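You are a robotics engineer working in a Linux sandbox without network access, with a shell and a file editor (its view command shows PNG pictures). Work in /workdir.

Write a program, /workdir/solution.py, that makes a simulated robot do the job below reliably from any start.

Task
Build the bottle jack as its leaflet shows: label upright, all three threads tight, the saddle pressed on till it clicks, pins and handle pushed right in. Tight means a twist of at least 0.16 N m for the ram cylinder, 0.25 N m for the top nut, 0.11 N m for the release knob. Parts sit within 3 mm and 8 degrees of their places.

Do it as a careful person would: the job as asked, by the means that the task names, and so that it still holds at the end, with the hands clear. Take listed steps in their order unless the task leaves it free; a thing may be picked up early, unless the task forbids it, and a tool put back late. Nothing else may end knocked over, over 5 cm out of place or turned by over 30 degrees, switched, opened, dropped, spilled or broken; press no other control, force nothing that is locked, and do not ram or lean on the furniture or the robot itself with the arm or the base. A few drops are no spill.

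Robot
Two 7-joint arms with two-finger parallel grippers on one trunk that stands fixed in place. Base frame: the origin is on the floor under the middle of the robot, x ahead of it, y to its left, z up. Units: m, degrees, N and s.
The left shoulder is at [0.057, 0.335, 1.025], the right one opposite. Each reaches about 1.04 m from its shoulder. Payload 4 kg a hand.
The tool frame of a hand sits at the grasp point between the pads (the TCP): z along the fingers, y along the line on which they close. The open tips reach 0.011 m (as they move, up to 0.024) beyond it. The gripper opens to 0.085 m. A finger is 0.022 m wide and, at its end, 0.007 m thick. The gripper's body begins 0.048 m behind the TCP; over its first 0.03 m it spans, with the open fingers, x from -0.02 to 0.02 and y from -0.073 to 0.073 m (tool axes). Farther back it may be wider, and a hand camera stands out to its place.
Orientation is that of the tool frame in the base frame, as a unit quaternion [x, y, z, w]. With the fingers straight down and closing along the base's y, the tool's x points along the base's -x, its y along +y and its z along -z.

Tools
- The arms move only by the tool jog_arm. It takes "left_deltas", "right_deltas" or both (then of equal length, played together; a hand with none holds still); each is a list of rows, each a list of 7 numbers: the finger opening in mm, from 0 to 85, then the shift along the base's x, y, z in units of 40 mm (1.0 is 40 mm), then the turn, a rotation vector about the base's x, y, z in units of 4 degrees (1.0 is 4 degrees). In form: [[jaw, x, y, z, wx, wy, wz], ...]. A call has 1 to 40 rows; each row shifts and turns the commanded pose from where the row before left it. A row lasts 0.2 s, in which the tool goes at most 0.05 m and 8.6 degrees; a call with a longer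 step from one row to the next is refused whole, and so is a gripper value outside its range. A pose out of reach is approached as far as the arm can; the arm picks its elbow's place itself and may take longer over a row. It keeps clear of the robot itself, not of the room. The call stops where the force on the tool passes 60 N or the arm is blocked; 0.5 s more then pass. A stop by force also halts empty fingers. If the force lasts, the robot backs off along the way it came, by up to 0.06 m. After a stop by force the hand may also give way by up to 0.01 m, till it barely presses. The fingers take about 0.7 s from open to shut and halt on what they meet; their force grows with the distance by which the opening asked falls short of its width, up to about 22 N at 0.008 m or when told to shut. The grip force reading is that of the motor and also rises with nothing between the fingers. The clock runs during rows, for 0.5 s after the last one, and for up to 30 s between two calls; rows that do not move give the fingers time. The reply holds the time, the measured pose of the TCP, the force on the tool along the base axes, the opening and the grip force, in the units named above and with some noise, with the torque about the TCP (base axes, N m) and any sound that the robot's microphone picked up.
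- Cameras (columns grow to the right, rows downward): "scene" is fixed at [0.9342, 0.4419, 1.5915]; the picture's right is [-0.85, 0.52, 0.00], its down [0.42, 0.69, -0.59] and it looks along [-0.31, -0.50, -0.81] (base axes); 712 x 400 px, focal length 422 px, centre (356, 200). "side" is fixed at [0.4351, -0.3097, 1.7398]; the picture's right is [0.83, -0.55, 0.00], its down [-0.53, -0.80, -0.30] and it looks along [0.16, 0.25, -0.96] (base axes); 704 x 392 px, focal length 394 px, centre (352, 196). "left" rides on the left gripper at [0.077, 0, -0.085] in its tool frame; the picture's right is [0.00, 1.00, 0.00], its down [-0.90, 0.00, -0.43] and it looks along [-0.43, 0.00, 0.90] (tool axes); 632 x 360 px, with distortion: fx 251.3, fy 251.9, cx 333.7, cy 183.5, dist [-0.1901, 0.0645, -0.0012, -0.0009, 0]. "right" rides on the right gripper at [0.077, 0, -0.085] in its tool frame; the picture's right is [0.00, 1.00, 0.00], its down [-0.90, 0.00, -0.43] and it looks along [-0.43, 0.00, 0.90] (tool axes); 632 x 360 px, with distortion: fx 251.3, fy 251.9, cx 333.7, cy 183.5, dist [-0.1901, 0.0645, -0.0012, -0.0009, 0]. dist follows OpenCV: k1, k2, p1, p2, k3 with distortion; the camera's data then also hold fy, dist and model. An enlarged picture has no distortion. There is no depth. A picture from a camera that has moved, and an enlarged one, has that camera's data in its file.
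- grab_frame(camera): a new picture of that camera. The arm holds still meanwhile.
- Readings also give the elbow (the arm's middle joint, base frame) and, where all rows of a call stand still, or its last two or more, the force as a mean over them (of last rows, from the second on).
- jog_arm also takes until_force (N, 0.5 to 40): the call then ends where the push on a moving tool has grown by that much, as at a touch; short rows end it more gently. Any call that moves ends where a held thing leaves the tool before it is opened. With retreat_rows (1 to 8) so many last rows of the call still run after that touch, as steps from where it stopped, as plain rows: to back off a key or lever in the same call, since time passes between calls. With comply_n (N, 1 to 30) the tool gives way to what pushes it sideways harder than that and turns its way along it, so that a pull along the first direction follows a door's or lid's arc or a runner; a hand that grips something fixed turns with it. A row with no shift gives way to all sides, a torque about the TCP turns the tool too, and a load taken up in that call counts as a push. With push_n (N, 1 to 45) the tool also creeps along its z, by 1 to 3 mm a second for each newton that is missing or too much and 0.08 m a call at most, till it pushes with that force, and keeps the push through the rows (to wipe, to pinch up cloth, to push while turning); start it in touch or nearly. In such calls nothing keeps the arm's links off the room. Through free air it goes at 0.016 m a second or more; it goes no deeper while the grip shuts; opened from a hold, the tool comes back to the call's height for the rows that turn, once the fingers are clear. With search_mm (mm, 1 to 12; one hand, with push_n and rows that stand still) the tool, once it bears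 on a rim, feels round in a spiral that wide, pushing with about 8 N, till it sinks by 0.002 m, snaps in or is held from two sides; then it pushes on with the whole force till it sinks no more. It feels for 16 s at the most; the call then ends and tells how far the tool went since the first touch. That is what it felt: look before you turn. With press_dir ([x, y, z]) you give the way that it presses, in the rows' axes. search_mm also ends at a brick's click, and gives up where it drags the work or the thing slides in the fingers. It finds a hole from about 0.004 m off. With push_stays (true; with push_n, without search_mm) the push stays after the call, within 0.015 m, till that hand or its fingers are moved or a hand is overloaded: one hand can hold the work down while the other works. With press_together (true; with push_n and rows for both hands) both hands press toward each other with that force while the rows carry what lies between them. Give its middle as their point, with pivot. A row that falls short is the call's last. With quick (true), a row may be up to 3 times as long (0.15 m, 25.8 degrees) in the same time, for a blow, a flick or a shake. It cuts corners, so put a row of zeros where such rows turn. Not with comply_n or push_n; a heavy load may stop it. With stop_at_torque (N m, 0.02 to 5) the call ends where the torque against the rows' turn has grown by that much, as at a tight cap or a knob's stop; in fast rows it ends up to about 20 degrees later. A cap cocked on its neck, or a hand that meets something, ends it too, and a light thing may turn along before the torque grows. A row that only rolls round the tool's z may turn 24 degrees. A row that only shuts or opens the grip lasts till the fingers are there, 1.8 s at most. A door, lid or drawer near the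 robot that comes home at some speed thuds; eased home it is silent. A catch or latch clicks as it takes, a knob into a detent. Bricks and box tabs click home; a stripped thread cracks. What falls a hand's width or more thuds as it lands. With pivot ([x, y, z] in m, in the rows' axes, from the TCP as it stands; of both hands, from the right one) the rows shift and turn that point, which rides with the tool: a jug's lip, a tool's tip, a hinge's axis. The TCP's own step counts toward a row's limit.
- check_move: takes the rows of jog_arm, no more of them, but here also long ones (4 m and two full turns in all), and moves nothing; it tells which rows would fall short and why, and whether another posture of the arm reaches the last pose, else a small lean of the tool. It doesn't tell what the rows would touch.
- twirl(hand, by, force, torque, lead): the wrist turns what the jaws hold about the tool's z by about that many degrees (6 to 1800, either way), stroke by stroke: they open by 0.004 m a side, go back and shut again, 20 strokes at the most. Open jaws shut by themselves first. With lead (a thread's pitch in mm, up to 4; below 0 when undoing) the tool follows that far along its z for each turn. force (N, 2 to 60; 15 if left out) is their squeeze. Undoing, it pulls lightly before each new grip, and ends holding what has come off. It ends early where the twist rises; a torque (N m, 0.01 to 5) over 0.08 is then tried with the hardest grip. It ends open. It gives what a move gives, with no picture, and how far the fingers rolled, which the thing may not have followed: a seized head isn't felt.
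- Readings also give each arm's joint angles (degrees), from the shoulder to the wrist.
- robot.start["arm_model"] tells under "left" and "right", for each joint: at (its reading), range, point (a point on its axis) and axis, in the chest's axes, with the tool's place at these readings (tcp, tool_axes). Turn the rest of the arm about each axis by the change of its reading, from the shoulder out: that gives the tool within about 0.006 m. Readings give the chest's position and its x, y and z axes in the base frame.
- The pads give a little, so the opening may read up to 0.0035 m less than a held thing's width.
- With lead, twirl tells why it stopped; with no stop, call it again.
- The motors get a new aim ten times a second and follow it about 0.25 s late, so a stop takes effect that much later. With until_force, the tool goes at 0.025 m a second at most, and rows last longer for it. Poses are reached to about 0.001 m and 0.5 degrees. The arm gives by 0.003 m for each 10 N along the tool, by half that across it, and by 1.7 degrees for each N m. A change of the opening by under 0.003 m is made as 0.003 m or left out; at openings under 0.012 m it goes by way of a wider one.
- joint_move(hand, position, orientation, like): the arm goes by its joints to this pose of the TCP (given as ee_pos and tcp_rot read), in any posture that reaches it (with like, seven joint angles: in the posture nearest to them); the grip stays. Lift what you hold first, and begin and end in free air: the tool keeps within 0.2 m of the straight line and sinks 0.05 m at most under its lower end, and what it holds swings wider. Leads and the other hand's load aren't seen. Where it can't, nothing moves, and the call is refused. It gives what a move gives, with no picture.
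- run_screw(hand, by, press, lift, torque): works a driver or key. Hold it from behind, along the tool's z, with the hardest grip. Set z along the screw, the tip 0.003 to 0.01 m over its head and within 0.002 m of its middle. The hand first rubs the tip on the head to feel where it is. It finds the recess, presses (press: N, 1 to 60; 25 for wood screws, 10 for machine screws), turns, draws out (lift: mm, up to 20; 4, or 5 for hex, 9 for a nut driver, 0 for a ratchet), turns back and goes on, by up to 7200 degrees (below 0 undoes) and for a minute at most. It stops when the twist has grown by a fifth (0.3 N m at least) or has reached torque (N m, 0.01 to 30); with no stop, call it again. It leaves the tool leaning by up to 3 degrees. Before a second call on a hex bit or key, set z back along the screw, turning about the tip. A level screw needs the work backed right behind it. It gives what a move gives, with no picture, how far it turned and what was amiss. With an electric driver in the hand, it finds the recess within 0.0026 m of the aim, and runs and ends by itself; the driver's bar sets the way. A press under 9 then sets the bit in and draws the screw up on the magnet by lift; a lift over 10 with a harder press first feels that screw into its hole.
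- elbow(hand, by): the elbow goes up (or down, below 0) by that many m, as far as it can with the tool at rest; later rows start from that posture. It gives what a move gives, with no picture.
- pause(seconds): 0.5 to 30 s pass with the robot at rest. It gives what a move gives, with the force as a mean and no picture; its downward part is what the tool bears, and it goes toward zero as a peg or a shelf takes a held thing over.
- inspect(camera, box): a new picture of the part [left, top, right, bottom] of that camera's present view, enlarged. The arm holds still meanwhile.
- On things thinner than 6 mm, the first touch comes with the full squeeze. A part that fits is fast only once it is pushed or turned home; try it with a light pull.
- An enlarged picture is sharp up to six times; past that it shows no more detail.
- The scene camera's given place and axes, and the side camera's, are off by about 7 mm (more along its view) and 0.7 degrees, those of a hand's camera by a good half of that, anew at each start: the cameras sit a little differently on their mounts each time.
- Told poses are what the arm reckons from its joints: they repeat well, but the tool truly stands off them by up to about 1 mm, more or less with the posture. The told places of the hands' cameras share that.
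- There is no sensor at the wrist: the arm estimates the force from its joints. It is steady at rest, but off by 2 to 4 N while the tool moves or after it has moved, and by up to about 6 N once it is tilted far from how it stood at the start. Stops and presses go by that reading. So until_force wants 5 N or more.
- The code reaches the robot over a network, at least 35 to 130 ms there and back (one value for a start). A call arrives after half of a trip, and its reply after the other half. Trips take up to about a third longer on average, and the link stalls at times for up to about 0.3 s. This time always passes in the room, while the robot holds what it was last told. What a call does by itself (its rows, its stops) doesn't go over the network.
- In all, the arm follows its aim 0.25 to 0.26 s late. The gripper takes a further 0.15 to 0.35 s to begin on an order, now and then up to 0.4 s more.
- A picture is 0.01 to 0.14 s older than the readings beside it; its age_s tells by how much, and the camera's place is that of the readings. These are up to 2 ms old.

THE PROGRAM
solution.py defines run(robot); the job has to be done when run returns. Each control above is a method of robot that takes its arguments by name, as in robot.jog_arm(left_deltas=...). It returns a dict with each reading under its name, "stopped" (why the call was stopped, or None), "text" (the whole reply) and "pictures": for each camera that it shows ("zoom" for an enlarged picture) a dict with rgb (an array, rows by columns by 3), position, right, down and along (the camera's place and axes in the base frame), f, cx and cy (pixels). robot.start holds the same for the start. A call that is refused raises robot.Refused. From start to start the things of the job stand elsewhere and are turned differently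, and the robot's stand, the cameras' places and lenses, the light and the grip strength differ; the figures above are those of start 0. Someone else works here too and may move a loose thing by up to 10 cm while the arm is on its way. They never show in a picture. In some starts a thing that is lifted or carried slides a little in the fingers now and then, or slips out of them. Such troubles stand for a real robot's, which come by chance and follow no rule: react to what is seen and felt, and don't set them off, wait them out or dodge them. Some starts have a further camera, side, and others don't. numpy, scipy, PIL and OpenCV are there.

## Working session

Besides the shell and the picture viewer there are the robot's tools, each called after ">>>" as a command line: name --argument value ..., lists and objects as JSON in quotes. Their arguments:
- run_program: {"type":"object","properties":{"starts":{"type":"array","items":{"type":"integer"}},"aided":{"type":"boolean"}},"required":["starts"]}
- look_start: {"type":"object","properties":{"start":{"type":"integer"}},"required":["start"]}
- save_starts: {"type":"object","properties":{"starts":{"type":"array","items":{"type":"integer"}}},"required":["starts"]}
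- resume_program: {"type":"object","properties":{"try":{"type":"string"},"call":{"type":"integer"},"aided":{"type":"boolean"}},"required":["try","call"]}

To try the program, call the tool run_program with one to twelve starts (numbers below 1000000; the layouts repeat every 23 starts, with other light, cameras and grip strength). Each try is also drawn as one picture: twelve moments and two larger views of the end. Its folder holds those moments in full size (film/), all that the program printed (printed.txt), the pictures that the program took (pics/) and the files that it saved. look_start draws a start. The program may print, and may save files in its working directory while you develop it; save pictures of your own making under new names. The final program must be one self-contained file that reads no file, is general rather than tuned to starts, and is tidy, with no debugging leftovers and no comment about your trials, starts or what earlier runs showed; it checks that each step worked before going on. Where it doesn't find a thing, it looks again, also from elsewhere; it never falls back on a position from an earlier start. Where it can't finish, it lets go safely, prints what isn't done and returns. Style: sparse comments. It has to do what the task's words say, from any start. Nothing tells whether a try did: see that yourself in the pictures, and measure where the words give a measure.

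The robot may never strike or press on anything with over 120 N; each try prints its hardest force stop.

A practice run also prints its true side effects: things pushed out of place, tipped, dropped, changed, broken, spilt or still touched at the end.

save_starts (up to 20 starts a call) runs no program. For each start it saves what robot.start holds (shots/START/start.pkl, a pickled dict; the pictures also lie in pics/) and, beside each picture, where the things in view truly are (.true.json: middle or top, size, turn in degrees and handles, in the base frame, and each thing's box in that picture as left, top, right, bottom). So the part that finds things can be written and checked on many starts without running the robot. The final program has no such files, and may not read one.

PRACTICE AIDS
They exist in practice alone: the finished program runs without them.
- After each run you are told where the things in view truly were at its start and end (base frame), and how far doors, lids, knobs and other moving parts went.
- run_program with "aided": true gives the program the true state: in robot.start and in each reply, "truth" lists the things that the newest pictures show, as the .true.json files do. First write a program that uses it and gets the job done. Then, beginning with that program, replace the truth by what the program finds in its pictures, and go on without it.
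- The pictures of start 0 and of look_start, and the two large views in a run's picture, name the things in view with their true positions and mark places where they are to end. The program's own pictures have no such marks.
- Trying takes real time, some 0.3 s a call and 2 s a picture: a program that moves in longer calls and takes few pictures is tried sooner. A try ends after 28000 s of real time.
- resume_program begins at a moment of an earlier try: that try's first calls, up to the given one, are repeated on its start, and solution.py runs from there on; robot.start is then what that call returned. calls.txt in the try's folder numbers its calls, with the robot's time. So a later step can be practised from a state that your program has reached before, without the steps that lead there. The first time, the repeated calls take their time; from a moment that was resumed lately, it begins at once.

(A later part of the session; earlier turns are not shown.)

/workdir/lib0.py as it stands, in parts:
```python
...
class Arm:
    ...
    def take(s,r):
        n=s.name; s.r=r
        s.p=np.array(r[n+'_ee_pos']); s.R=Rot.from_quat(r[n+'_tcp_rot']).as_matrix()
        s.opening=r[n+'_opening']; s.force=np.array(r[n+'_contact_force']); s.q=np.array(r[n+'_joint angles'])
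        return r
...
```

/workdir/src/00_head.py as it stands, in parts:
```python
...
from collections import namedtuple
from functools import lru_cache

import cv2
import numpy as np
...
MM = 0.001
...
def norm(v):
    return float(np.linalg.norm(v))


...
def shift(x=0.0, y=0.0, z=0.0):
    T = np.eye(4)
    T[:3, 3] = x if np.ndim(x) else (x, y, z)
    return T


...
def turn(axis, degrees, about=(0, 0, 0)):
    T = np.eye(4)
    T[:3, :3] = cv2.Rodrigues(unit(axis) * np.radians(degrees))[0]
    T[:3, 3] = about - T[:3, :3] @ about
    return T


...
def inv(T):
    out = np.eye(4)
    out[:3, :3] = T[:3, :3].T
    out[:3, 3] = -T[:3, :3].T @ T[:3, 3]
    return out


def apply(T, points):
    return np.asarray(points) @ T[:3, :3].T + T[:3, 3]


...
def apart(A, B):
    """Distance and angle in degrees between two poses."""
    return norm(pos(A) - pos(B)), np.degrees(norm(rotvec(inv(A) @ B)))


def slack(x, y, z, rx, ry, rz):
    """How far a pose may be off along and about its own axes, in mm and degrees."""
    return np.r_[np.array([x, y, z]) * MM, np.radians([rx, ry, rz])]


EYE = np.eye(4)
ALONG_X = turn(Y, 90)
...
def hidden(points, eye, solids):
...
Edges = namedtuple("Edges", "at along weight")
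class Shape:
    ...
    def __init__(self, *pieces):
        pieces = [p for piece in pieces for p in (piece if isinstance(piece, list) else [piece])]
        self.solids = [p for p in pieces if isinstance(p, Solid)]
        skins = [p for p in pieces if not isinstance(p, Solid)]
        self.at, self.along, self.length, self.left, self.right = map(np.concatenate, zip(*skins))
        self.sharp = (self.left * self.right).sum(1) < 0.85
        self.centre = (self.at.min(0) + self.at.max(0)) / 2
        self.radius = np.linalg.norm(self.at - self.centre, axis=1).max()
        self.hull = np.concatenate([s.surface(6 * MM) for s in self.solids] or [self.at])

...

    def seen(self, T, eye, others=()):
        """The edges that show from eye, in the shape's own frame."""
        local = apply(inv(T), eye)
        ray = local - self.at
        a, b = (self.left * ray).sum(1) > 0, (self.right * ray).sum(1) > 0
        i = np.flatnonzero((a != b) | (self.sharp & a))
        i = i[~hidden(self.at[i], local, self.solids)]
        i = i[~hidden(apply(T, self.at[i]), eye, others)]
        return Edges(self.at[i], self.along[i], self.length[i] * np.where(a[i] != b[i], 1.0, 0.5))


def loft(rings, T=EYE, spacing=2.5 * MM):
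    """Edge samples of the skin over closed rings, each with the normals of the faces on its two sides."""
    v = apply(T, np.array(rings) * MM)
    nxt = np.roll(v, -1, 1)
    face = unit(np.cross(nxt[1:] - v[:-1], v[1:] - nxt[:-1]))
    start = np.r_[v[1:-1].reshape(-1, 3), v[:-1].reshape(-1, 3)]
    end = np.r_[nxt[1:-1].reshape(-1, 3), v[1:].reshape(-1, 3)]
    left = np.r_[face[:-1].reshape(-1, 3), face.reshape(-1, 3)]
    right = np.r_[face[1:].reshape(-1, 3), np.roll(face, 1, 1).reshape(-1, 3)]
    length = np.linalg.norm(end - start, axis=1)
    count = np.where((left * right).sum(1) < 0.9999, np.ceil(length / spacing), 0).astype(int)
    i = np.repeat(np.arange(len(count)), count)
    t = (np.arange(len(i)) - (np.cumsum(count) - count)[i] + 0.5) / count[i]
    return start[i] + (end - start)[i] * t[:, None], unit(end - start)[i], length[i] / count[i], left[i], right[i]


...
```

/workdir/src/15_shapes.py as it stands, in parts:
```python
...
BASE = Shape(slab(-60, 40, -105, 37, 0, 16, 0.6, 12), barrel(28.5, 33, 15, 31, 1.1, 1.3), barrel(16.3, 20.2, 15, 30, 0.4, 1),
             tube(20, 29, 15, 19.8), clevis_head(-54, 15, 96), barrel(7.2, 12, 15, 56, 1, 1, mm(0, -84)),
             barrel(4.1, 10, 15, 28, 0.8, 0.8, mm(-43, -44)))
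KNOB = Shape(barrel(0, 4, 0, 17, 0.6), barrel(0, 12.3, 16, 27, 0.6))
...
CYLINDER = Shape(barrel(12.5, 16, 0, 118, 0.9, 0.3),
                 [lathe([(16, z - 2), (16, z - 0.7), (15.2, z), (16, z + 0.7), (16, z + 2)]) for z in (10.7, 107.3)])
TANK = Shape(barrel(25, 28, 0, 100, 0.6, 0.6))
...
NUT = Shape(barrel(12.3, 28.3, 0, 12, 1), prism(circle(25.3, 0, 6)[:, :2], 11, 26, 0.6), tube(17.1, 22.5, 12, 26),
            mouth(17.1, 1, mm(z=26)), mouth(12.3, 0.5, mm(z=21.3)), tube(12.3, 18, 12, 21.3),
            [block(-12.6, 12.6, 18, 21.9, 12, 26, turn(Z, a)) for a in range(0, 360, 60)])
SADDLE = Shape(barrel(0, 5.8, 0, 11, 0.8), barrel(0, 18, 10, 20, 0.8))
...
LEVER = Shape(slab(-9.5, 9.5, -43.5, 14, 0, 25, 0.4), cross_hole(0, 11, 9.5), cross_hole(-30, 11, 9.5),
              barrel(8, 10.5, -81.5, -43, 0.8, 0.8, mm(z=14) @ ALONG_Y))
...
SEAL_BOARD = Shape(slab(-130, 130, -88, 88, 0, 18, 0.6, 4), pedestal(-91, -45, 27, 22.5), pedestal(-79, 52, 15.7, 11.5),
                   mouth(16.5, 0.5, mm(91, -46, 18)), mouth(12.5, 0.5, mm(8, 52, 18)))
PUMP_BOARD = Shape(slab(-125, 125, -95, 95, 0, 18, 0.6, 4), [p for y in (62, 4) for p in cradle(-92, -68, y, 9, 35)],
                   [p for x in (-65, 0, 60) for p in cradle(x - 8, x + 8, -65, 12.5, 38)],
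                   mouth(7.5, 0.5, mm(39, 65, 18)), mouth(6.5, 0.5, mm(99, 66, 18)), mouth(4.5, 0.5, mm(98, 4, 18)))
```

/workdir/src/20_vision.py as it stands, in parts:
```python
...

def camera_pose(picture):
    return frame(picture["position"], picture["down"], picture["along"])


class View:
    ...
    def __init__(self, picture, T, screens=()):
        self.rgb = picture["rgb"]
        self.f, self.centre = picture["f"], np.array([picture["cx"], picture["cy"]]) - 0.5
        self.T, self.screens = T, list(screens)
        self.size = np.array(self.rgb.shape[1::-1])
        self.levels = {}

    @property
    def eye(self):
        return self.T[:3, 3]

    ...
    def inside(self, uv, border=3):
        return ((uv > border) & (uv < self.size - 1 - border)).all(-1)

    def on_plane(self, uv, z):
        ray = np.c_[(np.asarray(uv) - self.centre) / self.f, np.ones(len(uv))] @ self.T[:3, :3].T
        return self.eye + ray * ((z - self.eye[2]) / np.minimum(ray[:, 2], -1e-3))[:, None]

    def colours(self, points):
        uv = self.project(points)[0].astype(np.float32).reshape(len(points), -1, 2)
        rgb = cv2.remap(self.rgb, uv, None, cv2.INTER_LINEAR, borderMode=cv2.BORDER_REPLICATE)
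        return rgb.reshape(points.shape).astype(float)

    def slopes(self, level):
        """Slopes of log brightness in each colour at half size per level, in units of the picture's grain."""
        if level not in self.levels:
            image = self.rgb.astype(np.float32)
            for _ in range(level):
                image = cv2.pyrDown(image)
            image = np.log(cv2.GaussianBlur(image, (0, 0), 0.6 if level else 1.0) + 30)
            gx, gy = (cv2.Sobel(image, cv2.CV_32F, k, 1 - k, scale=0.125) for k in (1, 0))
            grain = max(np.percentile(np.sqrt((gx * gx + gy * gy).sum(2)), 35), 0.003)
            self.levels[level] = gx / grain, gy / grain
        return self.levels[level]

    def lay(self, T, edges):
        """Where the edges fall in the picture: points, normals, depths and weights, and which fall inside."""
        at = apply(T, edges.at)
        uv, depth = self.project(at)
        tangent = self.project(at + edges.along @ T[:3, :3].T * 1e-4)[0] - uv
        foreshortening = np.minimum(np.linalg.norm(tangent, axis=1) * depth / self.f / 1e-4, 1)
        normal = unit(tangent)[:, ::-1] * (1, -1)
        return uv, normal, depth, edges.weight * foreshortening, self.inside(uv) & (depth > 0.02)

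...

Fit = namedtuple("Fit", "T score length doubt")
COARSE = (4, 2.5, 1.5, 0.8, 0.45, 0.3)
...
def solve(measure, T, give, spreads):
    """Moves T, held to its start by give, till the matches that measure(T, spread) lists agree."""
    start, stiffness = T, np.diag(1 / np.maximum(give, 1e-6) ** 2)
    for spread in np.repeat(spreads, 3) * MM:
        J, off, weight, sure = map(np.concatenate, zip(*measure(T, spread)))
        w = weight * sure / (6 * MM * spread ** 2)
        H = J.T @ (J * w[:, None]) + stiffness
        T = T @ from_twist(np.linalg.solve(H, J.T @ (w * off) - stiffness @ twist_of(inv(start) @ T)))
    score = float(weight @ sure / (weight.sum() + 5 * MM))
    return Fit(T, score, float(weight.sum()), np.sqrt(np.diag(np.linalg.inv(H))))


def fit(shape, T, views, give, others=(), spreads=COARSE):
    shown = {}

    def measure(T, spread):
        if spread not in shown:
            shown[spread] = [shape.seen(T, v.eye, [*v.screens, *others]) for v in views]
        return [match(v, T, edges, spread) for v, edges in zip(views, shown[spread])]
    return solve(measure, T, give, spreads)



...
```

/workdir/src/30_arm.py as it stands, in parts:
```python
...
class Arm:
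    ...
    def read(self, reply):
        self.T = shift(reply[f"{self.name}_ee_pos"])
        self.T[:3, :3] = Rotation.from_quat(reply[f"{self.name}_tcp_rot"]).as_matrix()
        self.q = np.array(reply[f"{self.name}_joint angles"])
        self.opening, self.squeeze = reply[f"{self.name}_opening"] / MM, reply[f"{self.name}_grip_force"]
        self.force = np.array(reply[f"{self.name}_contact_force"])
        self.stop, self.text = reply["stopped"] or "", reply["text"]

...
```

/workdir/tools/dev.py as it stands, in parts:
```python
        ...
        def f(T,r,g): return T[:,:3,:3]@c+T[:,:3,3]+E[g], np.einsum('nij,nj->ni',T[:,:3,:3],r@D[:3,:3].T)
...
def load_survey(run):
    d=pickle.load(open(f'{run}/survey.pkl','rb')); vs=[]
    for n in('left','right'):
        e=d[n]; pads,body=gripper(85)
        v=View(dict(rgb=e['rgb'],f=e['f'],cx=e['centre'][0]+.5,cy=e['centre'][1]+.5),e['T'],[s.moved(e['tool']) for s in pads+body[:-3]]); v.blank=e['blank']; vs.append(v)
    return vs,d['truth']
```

View /tmp/m.png

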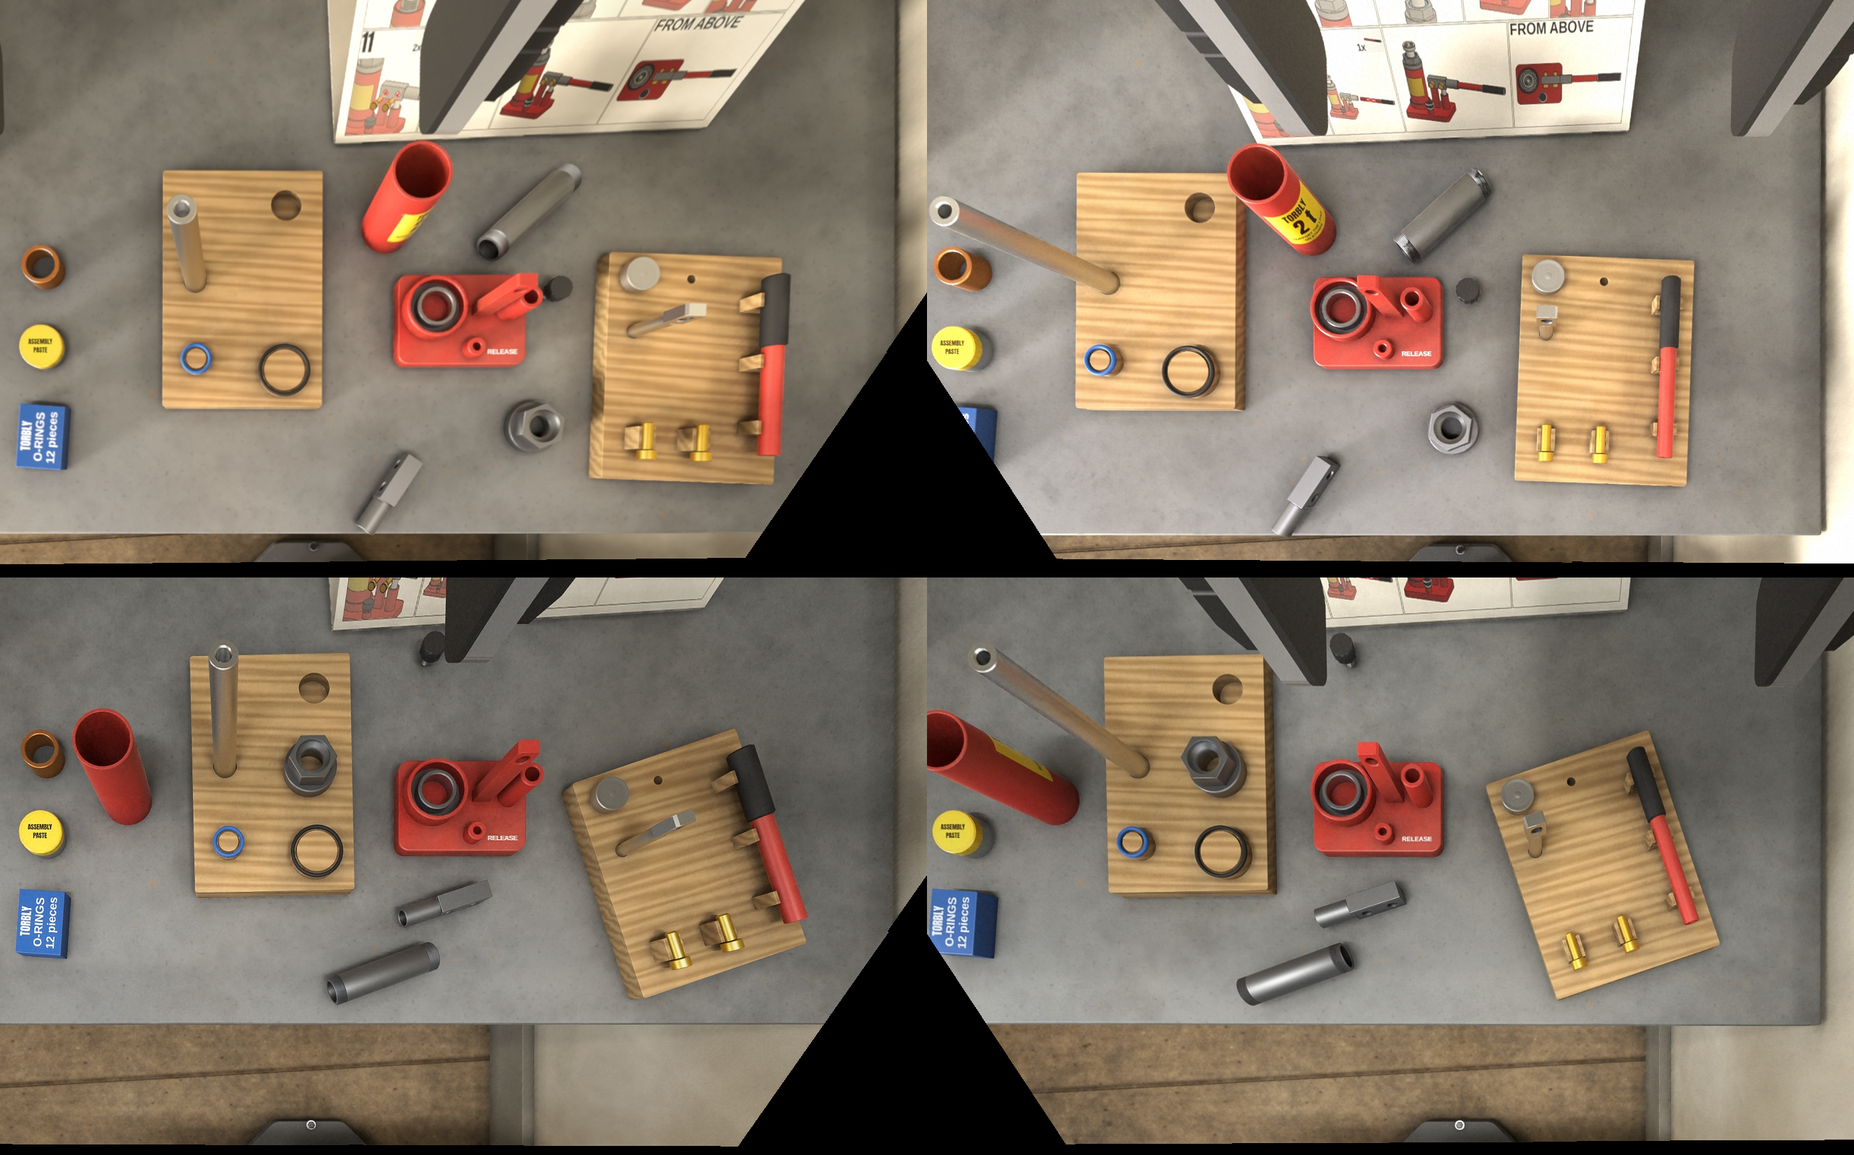

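```bash
cd /workdir; python3 - <<'E'
s=open('src/00_head.py').read()
old=s[s.index('    def seen(self'):s.index('def loft(')]
new='''    def seen(self, T, eye, others=(), count=None):
        """The edges that show from eye, in the shape's own frame; with count, about that many samples of them."""
        local = apply(inv(T), eye)
        a, b = (normals @ local > level for normals, level in zip((self.left, self.right), self.levels))
        i = np.flatnonzero((a != b) | (self.sharp & a))
        weight = self.length[i] * np.where(a[i] != b[i], 1.0, 0.5)
        if count:
            i = i[np.searchsorted(np.cumsum(weight), (np.arange(count) + 0.5) / count * weight.sum())]
            weight = np.full(count, weight.sum() / count)
        shows = ~hidden(self.at[i], local, self.solids) & ~hidden(apply(T, self.at[i]), eye, others)
        return Edges(self.at[i[shows]], self.along[i[shows]], weight[shows])


'''
s=s.replace(old,new)
s=s.replace('''        self.sharp = (self.left''','''        self.levels = [(normals * self.at).sum(1) for normals in (self.left, self.right)]
        self.sharp = (self.left''')
open('src/00_head.py','w').write(s)
s=open('src/20_vision.py').read()
s=s.replace('''        self.levels = {}
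''','''        self.blank = np.zeros(self.rgb.shape[:2], bool)
        self.levels, self.stacks = {}, {}
''')
s=s.replace('''    def lay(self, T, edges):''','''    def outlines(self, level):
        """For each of twelve directions, how much an edge stands out near each pixel."""
        if level not in self.stacks:
            gx, gy = self.slopes(level)
            xx, xy, yy = (gx * gx).sum(2), (gx * gy).sum(2), (gy * gy).sum(2)
            layers = []
            for a in np.radians(np.arange(0, 180, 15)):
                across = np.maximum(xx * np.cos(a) ** 2 + xy * np.sin(2 * a) + yy * np.sin(a) ** 2, 0)
                clean = np.maximum(np.sqrt(across) - 1.5 * np.sqrt(np.maximum(xx + yy - across, 0)), 0) ** 2
                near = cv2.dilate((clean / (clean + 9)).astype(np.float32), np.ones((3, 3)))
                layers.append(np.pad(near - 0.7 * cv2.GaussianBlur(near, (0, 0), 6), 1))
            self.stacks[level] = np.array(layers)
        return self.stacks[level]

    def lay(self, T, edges):''')
s+='''

def vote(shape, T, view, xs, ys, level):
    """How well the edges of a mosaic bear out the shape at T, shifted by each of xs and each of ys."""
    edges = shape.seen(T, view.eye, count=90)
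    uv, normal, depth, weight, _ = view.lay(T, edges)
    stack, scale = view.outlines(level), 2 ** level
    layers = np.round(np.arctan2(normal[:, 1], normal[:, 0]) * 12 / np.pi).astype(int) % 12
    rows, columns = (np.clip(np.round((uv[:, [k]] - np.outer(view.f / depth, steps)) / scale) + 1, 0, size - 1).astype(int)
                     for k, steps, size in zip((1, 0), (xs, ys), stack.shape[1:]))
    index = ((layers[:, None] * stack.shape[1] + rows) * stack.shape[2])[:, :, None] + columns[:, None]
    return np.tensordot(weight / (weight.sum() + 1e-9), stack.take(index), 1)


def hunt(shape, rests, views, low, high, period, count=8):
    """The likeliest poses for the shape between low and high, resting in one of these ways and turned by up to period."""
    level = 2 if shape.radius > 0.1 else 1
    step, found = 1.2 * MM * 2 ** level, []
    cells = np.ceil((np.array(high) - low) / (0.5 if level == 2 else 0.17)).astype(int)
    xs, ys = (np.array_split(np.arange(a, b, step), n) for a, b, n in zip(low, high, cells))
    for rest, span in zip(rests, period):
        width = np.linalg.norm(apply(rest, shape.hull)[:, :2], axis=1).max()
        for yaw in np.linspace(0, span, int(np.radians(span) * width / (2 * step)) + 1, endpoint=False):
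            for x, y in product(xs, ys):
                T = shift(x.mean(), y.mean()) @ turn(Z, yaw) @ rest
                votes = sum(vote(shape, T, view, x - x.mean(), y - y.mean(), level) for view in views) / len(views)
                for _ in range(2):
                    i, j = np.unravel_index(votes.argmax(), votes.shape)
                    found.append((votes[i, j], shift(x[i] - x.mean(), y[j] - y.mean()) @ T))
                    votes[max(i - 5, 0):i + 6, max(j - 5, 0):j + 6] = -1
    best = []
    for score, T in sorted(found, key=lambda f: -f[0])[:600]:
        if all(norm(apply(T, shape.centre) - apply(B, shape.centre)) > 12 * MM or apart(T, B)[1] > 40 for _, B in best):
            best.append((score, T))
            if len(best) == count:
                break
    return best
'''
open('src/20_vision.py','w').write(s)
s=open('src/00_head.py').read().replace('from functools import lru_cache\n','from functools import lru_cache\nfrom itertools import product\n'); open('src/00_head.py','w').write(s)
E
cat > /tmp/t.py <<'E'
import sys; sys.path.insert(0,'tools')
from dev import *
import time
def rest(sh,R,z=0.74):
    c=apply(R,sh.centre); return shift(-c[0],-c[1],z-apply(R,sh.hull)[:,2].min())@R
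for r in sys.argv[1:]:
    vs,tr=load_survey(r)
    for name,sh,R,per in (('base',BASE,EYE,360),('board',SEAL_BOARD,EYE,360),('board',PUMP_BOARD,EYE,360),('tank',TANK,EYE,0),('cylinder',CYLINDER,ALONG_X,180),('lever',LEVER,EYE,360),('nut',NUT,EYE,60),('knob',KNOB,EYE,0),('saddle',SADDLE,EYE,0)):
        t=time.time(); b=hunt(sh,[rest(sh,R)],vs,(0.34,-0.55),(0.92,0.46),[per],5); t1=time.time()-t
        o=[]
        for s,T in b:
            g=np.abs(T[2,:3]); f=fit(sh,T,vs,slack(*(3-2.5*g),*(0.1+3*g*(per>0))),spreads=(2,1.2,.8))
            c=apply(f.T,sh.centre); d=min(norm((c-x['centre'])[:2]) for x in tr if name in x['name']) if any(name in x['name'] for x in tr) else -1
            o.append(f"{s:.2f}/{f.score:.2f}{'*%.1f'%(d*1000) if d<0.006 else ''}")
        print(f'{name:9}{t1:.1f}s',' '.join(o))
E
python3 /tmp/t.py runs/045_start14 runs/045_start0
```

```text
base     7.9s 0.50/0.54*-1000.0 0.30/0.29*-1000.0 0.30/0.20*-1000.0 0.29/0.20*-1000.0 0.29/0.24*-1000.0
board    2.0s 0.60/0.59*0.8 0.46/0.50*1.2 0.39/0.35 0.38/0.33 0.29/0.21
board    1.6s 0.43/0.56*1.3 0.40/0.45*1.1 0.33/0.20*1.3 0.29/0.29 0.29/0.18
tank     0.1s 0.57/0.54*0.5 0.29/0.26 0.29/0.29 0.28/0.19 0.27/0.23
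cylinder 1.5s 0.47/0.44*0.5 0.36/0.36 0.36/0.49 0.36/0.48 0.35/0.23
lever    2.5s 0.50/0.57*0.1 0.41/0.35*0.9 0.37/0.29 0.37/0.33 0.37/0.44
nut      0.5s 0.48/0.49*0.5 0.47/0.47*0.3 0.46/0.37 0.45/0.36 0.43/0.27
knob     0.0s 0.65/0.52*0.7 0.58/0.53 0.53/0.34 0.50/0.35 0.49/0.33
saddle   0.0s 0.62/0.49 0.57/0.47 0.54/0.17 0.54/0.37*5.8 0.54/0.30
base     8.3s 0.53/0.69*-1000.0 0.31/0.29*-1000.0 0.30/0.21*-1000.0 0.28/0.20*-1000.0 0.27/0.29*-1000.0
board    1.6s 0.59/0.66 0.47/0.58 0.40/0.36 0.39/0.29 0.32/0.26
board    1.6s 0.43/0.57*1.7 0.40/0.48*1.9 0.33/0.22 0.30/0.27 0.28/0.20
tank     0.1s 0.55/0.82*2.3 0.27/0.16 0.26/0.18 0.25/0.13 0.25/0.16
cylinder 1.7s 0.51/0.71*1.6 0.36/0.28 0.35/0.40 0.31/0.29 0.30/0.27
lever    2.7s 0.51/0.59*1.4 0.40/0.34*1.5 0.37/0.38 0.37/0.45 0.35/0.34
nut      0.5s 0.44/0.37 0.44/0.34 0.39/0.20 0.38/0.20 0.36/0.27
knob     0.0s 0.59/0.52 0.58/0.59*1.5 0.46/0.29 0.45/0.33 0.40/0.17
saddle   0.0s 0.58/0.44 0.52/0.35 0.50/0.46 0.48/0.37 0.47/0.23
```

```bash
cd /workdir; python3 - <<'E'
s=open('src/20_vision.py').read()
s=s.replace('''    score = float(weight @ sure / (weight.sum() + 5 * MM))
    return Fit(T, score, float(weight.sum()), np.sqrt(np.diag(np.linalg.inv(H))))
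''','''    overall, floor = weight @ sure / (weight.sum() + 5 * MM), np.eye(3) * (0.02 * weight.sum() + MM)
    found, expected = (J[:, :3].T @ (J[:, :3] * w[:, None]) for w in (weight * sure, weight))
    weakest = np.linalg.eigvals(np.linalg.solve(expected + floor, found + overall * floor)).real.min()
    return Fit(T, float(overall + weakest) / 2, float(weight.sum()))
''').replace('"T score length doubt"','"T score length"')
s=s.replace('''def fit(shape, T, views, give, others=(), spreads=COARSE):
    shown = {}

    def measure(T, spread):
        if spread not in shown:
            shown[spread] = [shape.seen(T, v.eye, [*v.screens, *others]) for v in views]
''','''def fit(shape, T, views, give, others=(), spreads=COARSE):
    shown = {}

    def measure(T, spread):
        if spread not in shown:
            shown[spread] = [shape.seen(T, v.eye, [*v.screens, *others], 600) for v in views]
''')
s=s.replace("self.inside(uv) & (depth > 0.02)","self.inside(uv) & (depth > 0.02)")
s=s.replace('''        return ((uv > border) & (uv < self.size - 1 - border)).all(-1)
''','''        column, row = np.clip(uv, 0, self.size - 1).astype(int).T
        return ((uv > border) & (uv < self.size - 1 - border)).all(-1) & ~self.blank[row, column]
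''')
s=s.replace('''    def on_plane(self, uv, z):
        ray = np.c_[(np.asarray(uv) - self.centre) / self.f, np.ones(len(uv))] @ self.T[:3, :3].T
        return self.eye + ray * ((z - self.eye[2]) / np.minimum(ray[:, 2], -1e-3))[:, None]

''','')
s=s.replace('''    def slopes(self, level):''','''    def tints(self, points):
        r, g, b = ((self.colours(points) + 10) / self.white).T
        return np.select([r > 1.6 * g, r > 1.45 * b, b > 1.35 * r], [RED, YELLOW, BLUE], GREY)

    @cached_property
    def white(self):
        pixels = self.rgb[::4, ::4][~self.blank[::4, ::4]] + 10.0
        order = np.argsort(pixels[:, 0] / pixels[:, 2])
        return np.median(pixels[order[len(order) // 10:len(order) // 3]], axis=0)

    def slopes(self, level):''')
s=s.replace('''                layers.append(np.pad(near - 0.7 * cv2.GaussianBlur(near, (0, 0), 6), 1))
            self.stacks[level] = np.array(layers)
        return self.stacks[level]
''','''                layers.append(np.pad(near - 0.7 * cv2.GaussianBlur(near, (0, 0), 6), 1))
            self.stacks[level] = np.array(layers)
        return self.stacks[level]

    def claim(self, shape, T, others):
        """Takes the edges of a known thing out of the search for the others."""
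        uv, normal, _, _, inside = self.lay(T, shape.seen(T, self.eye, others))
        stack = self.outlines(1)
        layers, (columns, rows) = direction(normal[inside]), np.round(uv[inside] / 2).astype(int).T + 1
        for k, i, j in product((-1, 0, 1), range(-2, 3), range(-2, 3)):
            stack[(layers + k) % 12, rows + i, columns + j] = 0
''')
s=s.replace('''    layers = np.round(np.arctan2(normal[:, 1], normal[:, 0]) * 12 / np.pi).astype(int) % 12
''','').replace("((layers[:, None] * stack","((direction(normal)[:, None] * stack")
s=s.replace('''def camera_pose(picture):''','''GREY, RED, YELLOW, BLUE = range(4)


def direction(normals):
    return np.round(np.arctan2(normals[:, 1], normals[:, 0]) * 12 / np.pi).astype(int) % 12


def camera_pose(picture):''')
s=s[:s.index('def hunt(')]+'''def hunt(shape, rests, views, low, high, count=8):
    """The likeliest poses of the shape between low and high; each rest is a pose and how far to turn it."""
    level = 2 if shape.radius > 0.1 else 1
    step, found, best = 1.2 * MM * 2 ** level, [], []
    cells = np.ceil((np.array(high) - low) / (0.35 if level == 2 else 0.19)).astype(int)
    xs, ys = (np.array_split(np.arange(a, b, step), n) for a, b, n in zip(low, high, cells))
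    for rest, span in rests:
        width = np.linalg.norm(apply(rest, shape.hull)[:, :2], axis=1).max()
        for yaw in np.linspace(0, span, int(np.radians(span) * width / (2 * step)) + 1, endpoint=False):
            for x, y in product(xs, ys):
                T = shift(x.mean(), y.mean()) @ turn(Z, yaw) @ rest
                votes = sum(vote(shape, T, view, x - x.mean(), y - y.mean(), level) for view in views)
                for _ in range(2):
                    i, j = np.unravel_index(votes.argmax(), votes.shape)
                    found.append((votes[i, j], shift(x[i] - x.mean(), y[j] - y.mean()) @ T))
                    votes[max(i - 5, 0):i + 6, max(j - 5, 0):j + 6] = -1
    for _, T in sorted(found, key=lambda f: -f[0])[:600]:
        if len(best) < count and all(norm(apply(T - B, shape.centre)) > 12 * MM or apart(T, B)[1] > 20 for B in best):
            best.append(T)
    return best
'''
s=s.replace("edges = shape.seen(T, view.eye, count=90)","edges = shape.seen(T, view.eye, count=72)")
open('src/20_vision.py','w').write(s)
s=open('src/00_head.py').read().replace('import lru_cache','import cached_property, lru_cache')
s=s.replace('''        if count:
''','''        if count and count < len(i):
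''')
open('src/00_head.py','w').write(s)
E
grep -h "0.706\|0.756" runs/0{19,20,21,22,23,24,25,26}_start*/solution.py | cut -c1-260 | sort -u | head -8
```

```text
    C=np.array([0.706,-0.113,0.756])
    C=np.array([0.706,-0.113,0.756]); a=rot([0,0,1],-48)@[1,0,0]
    C=np.array([0.706,-0.113,0.756]); a=rot([0,0,1],-48)@[1,0,0]; Z=np.array([0,0,1.])
    C=np.array([0.706,-0.113,0.756]); a=rot([0,0,1],132)@[1,0,0]
```

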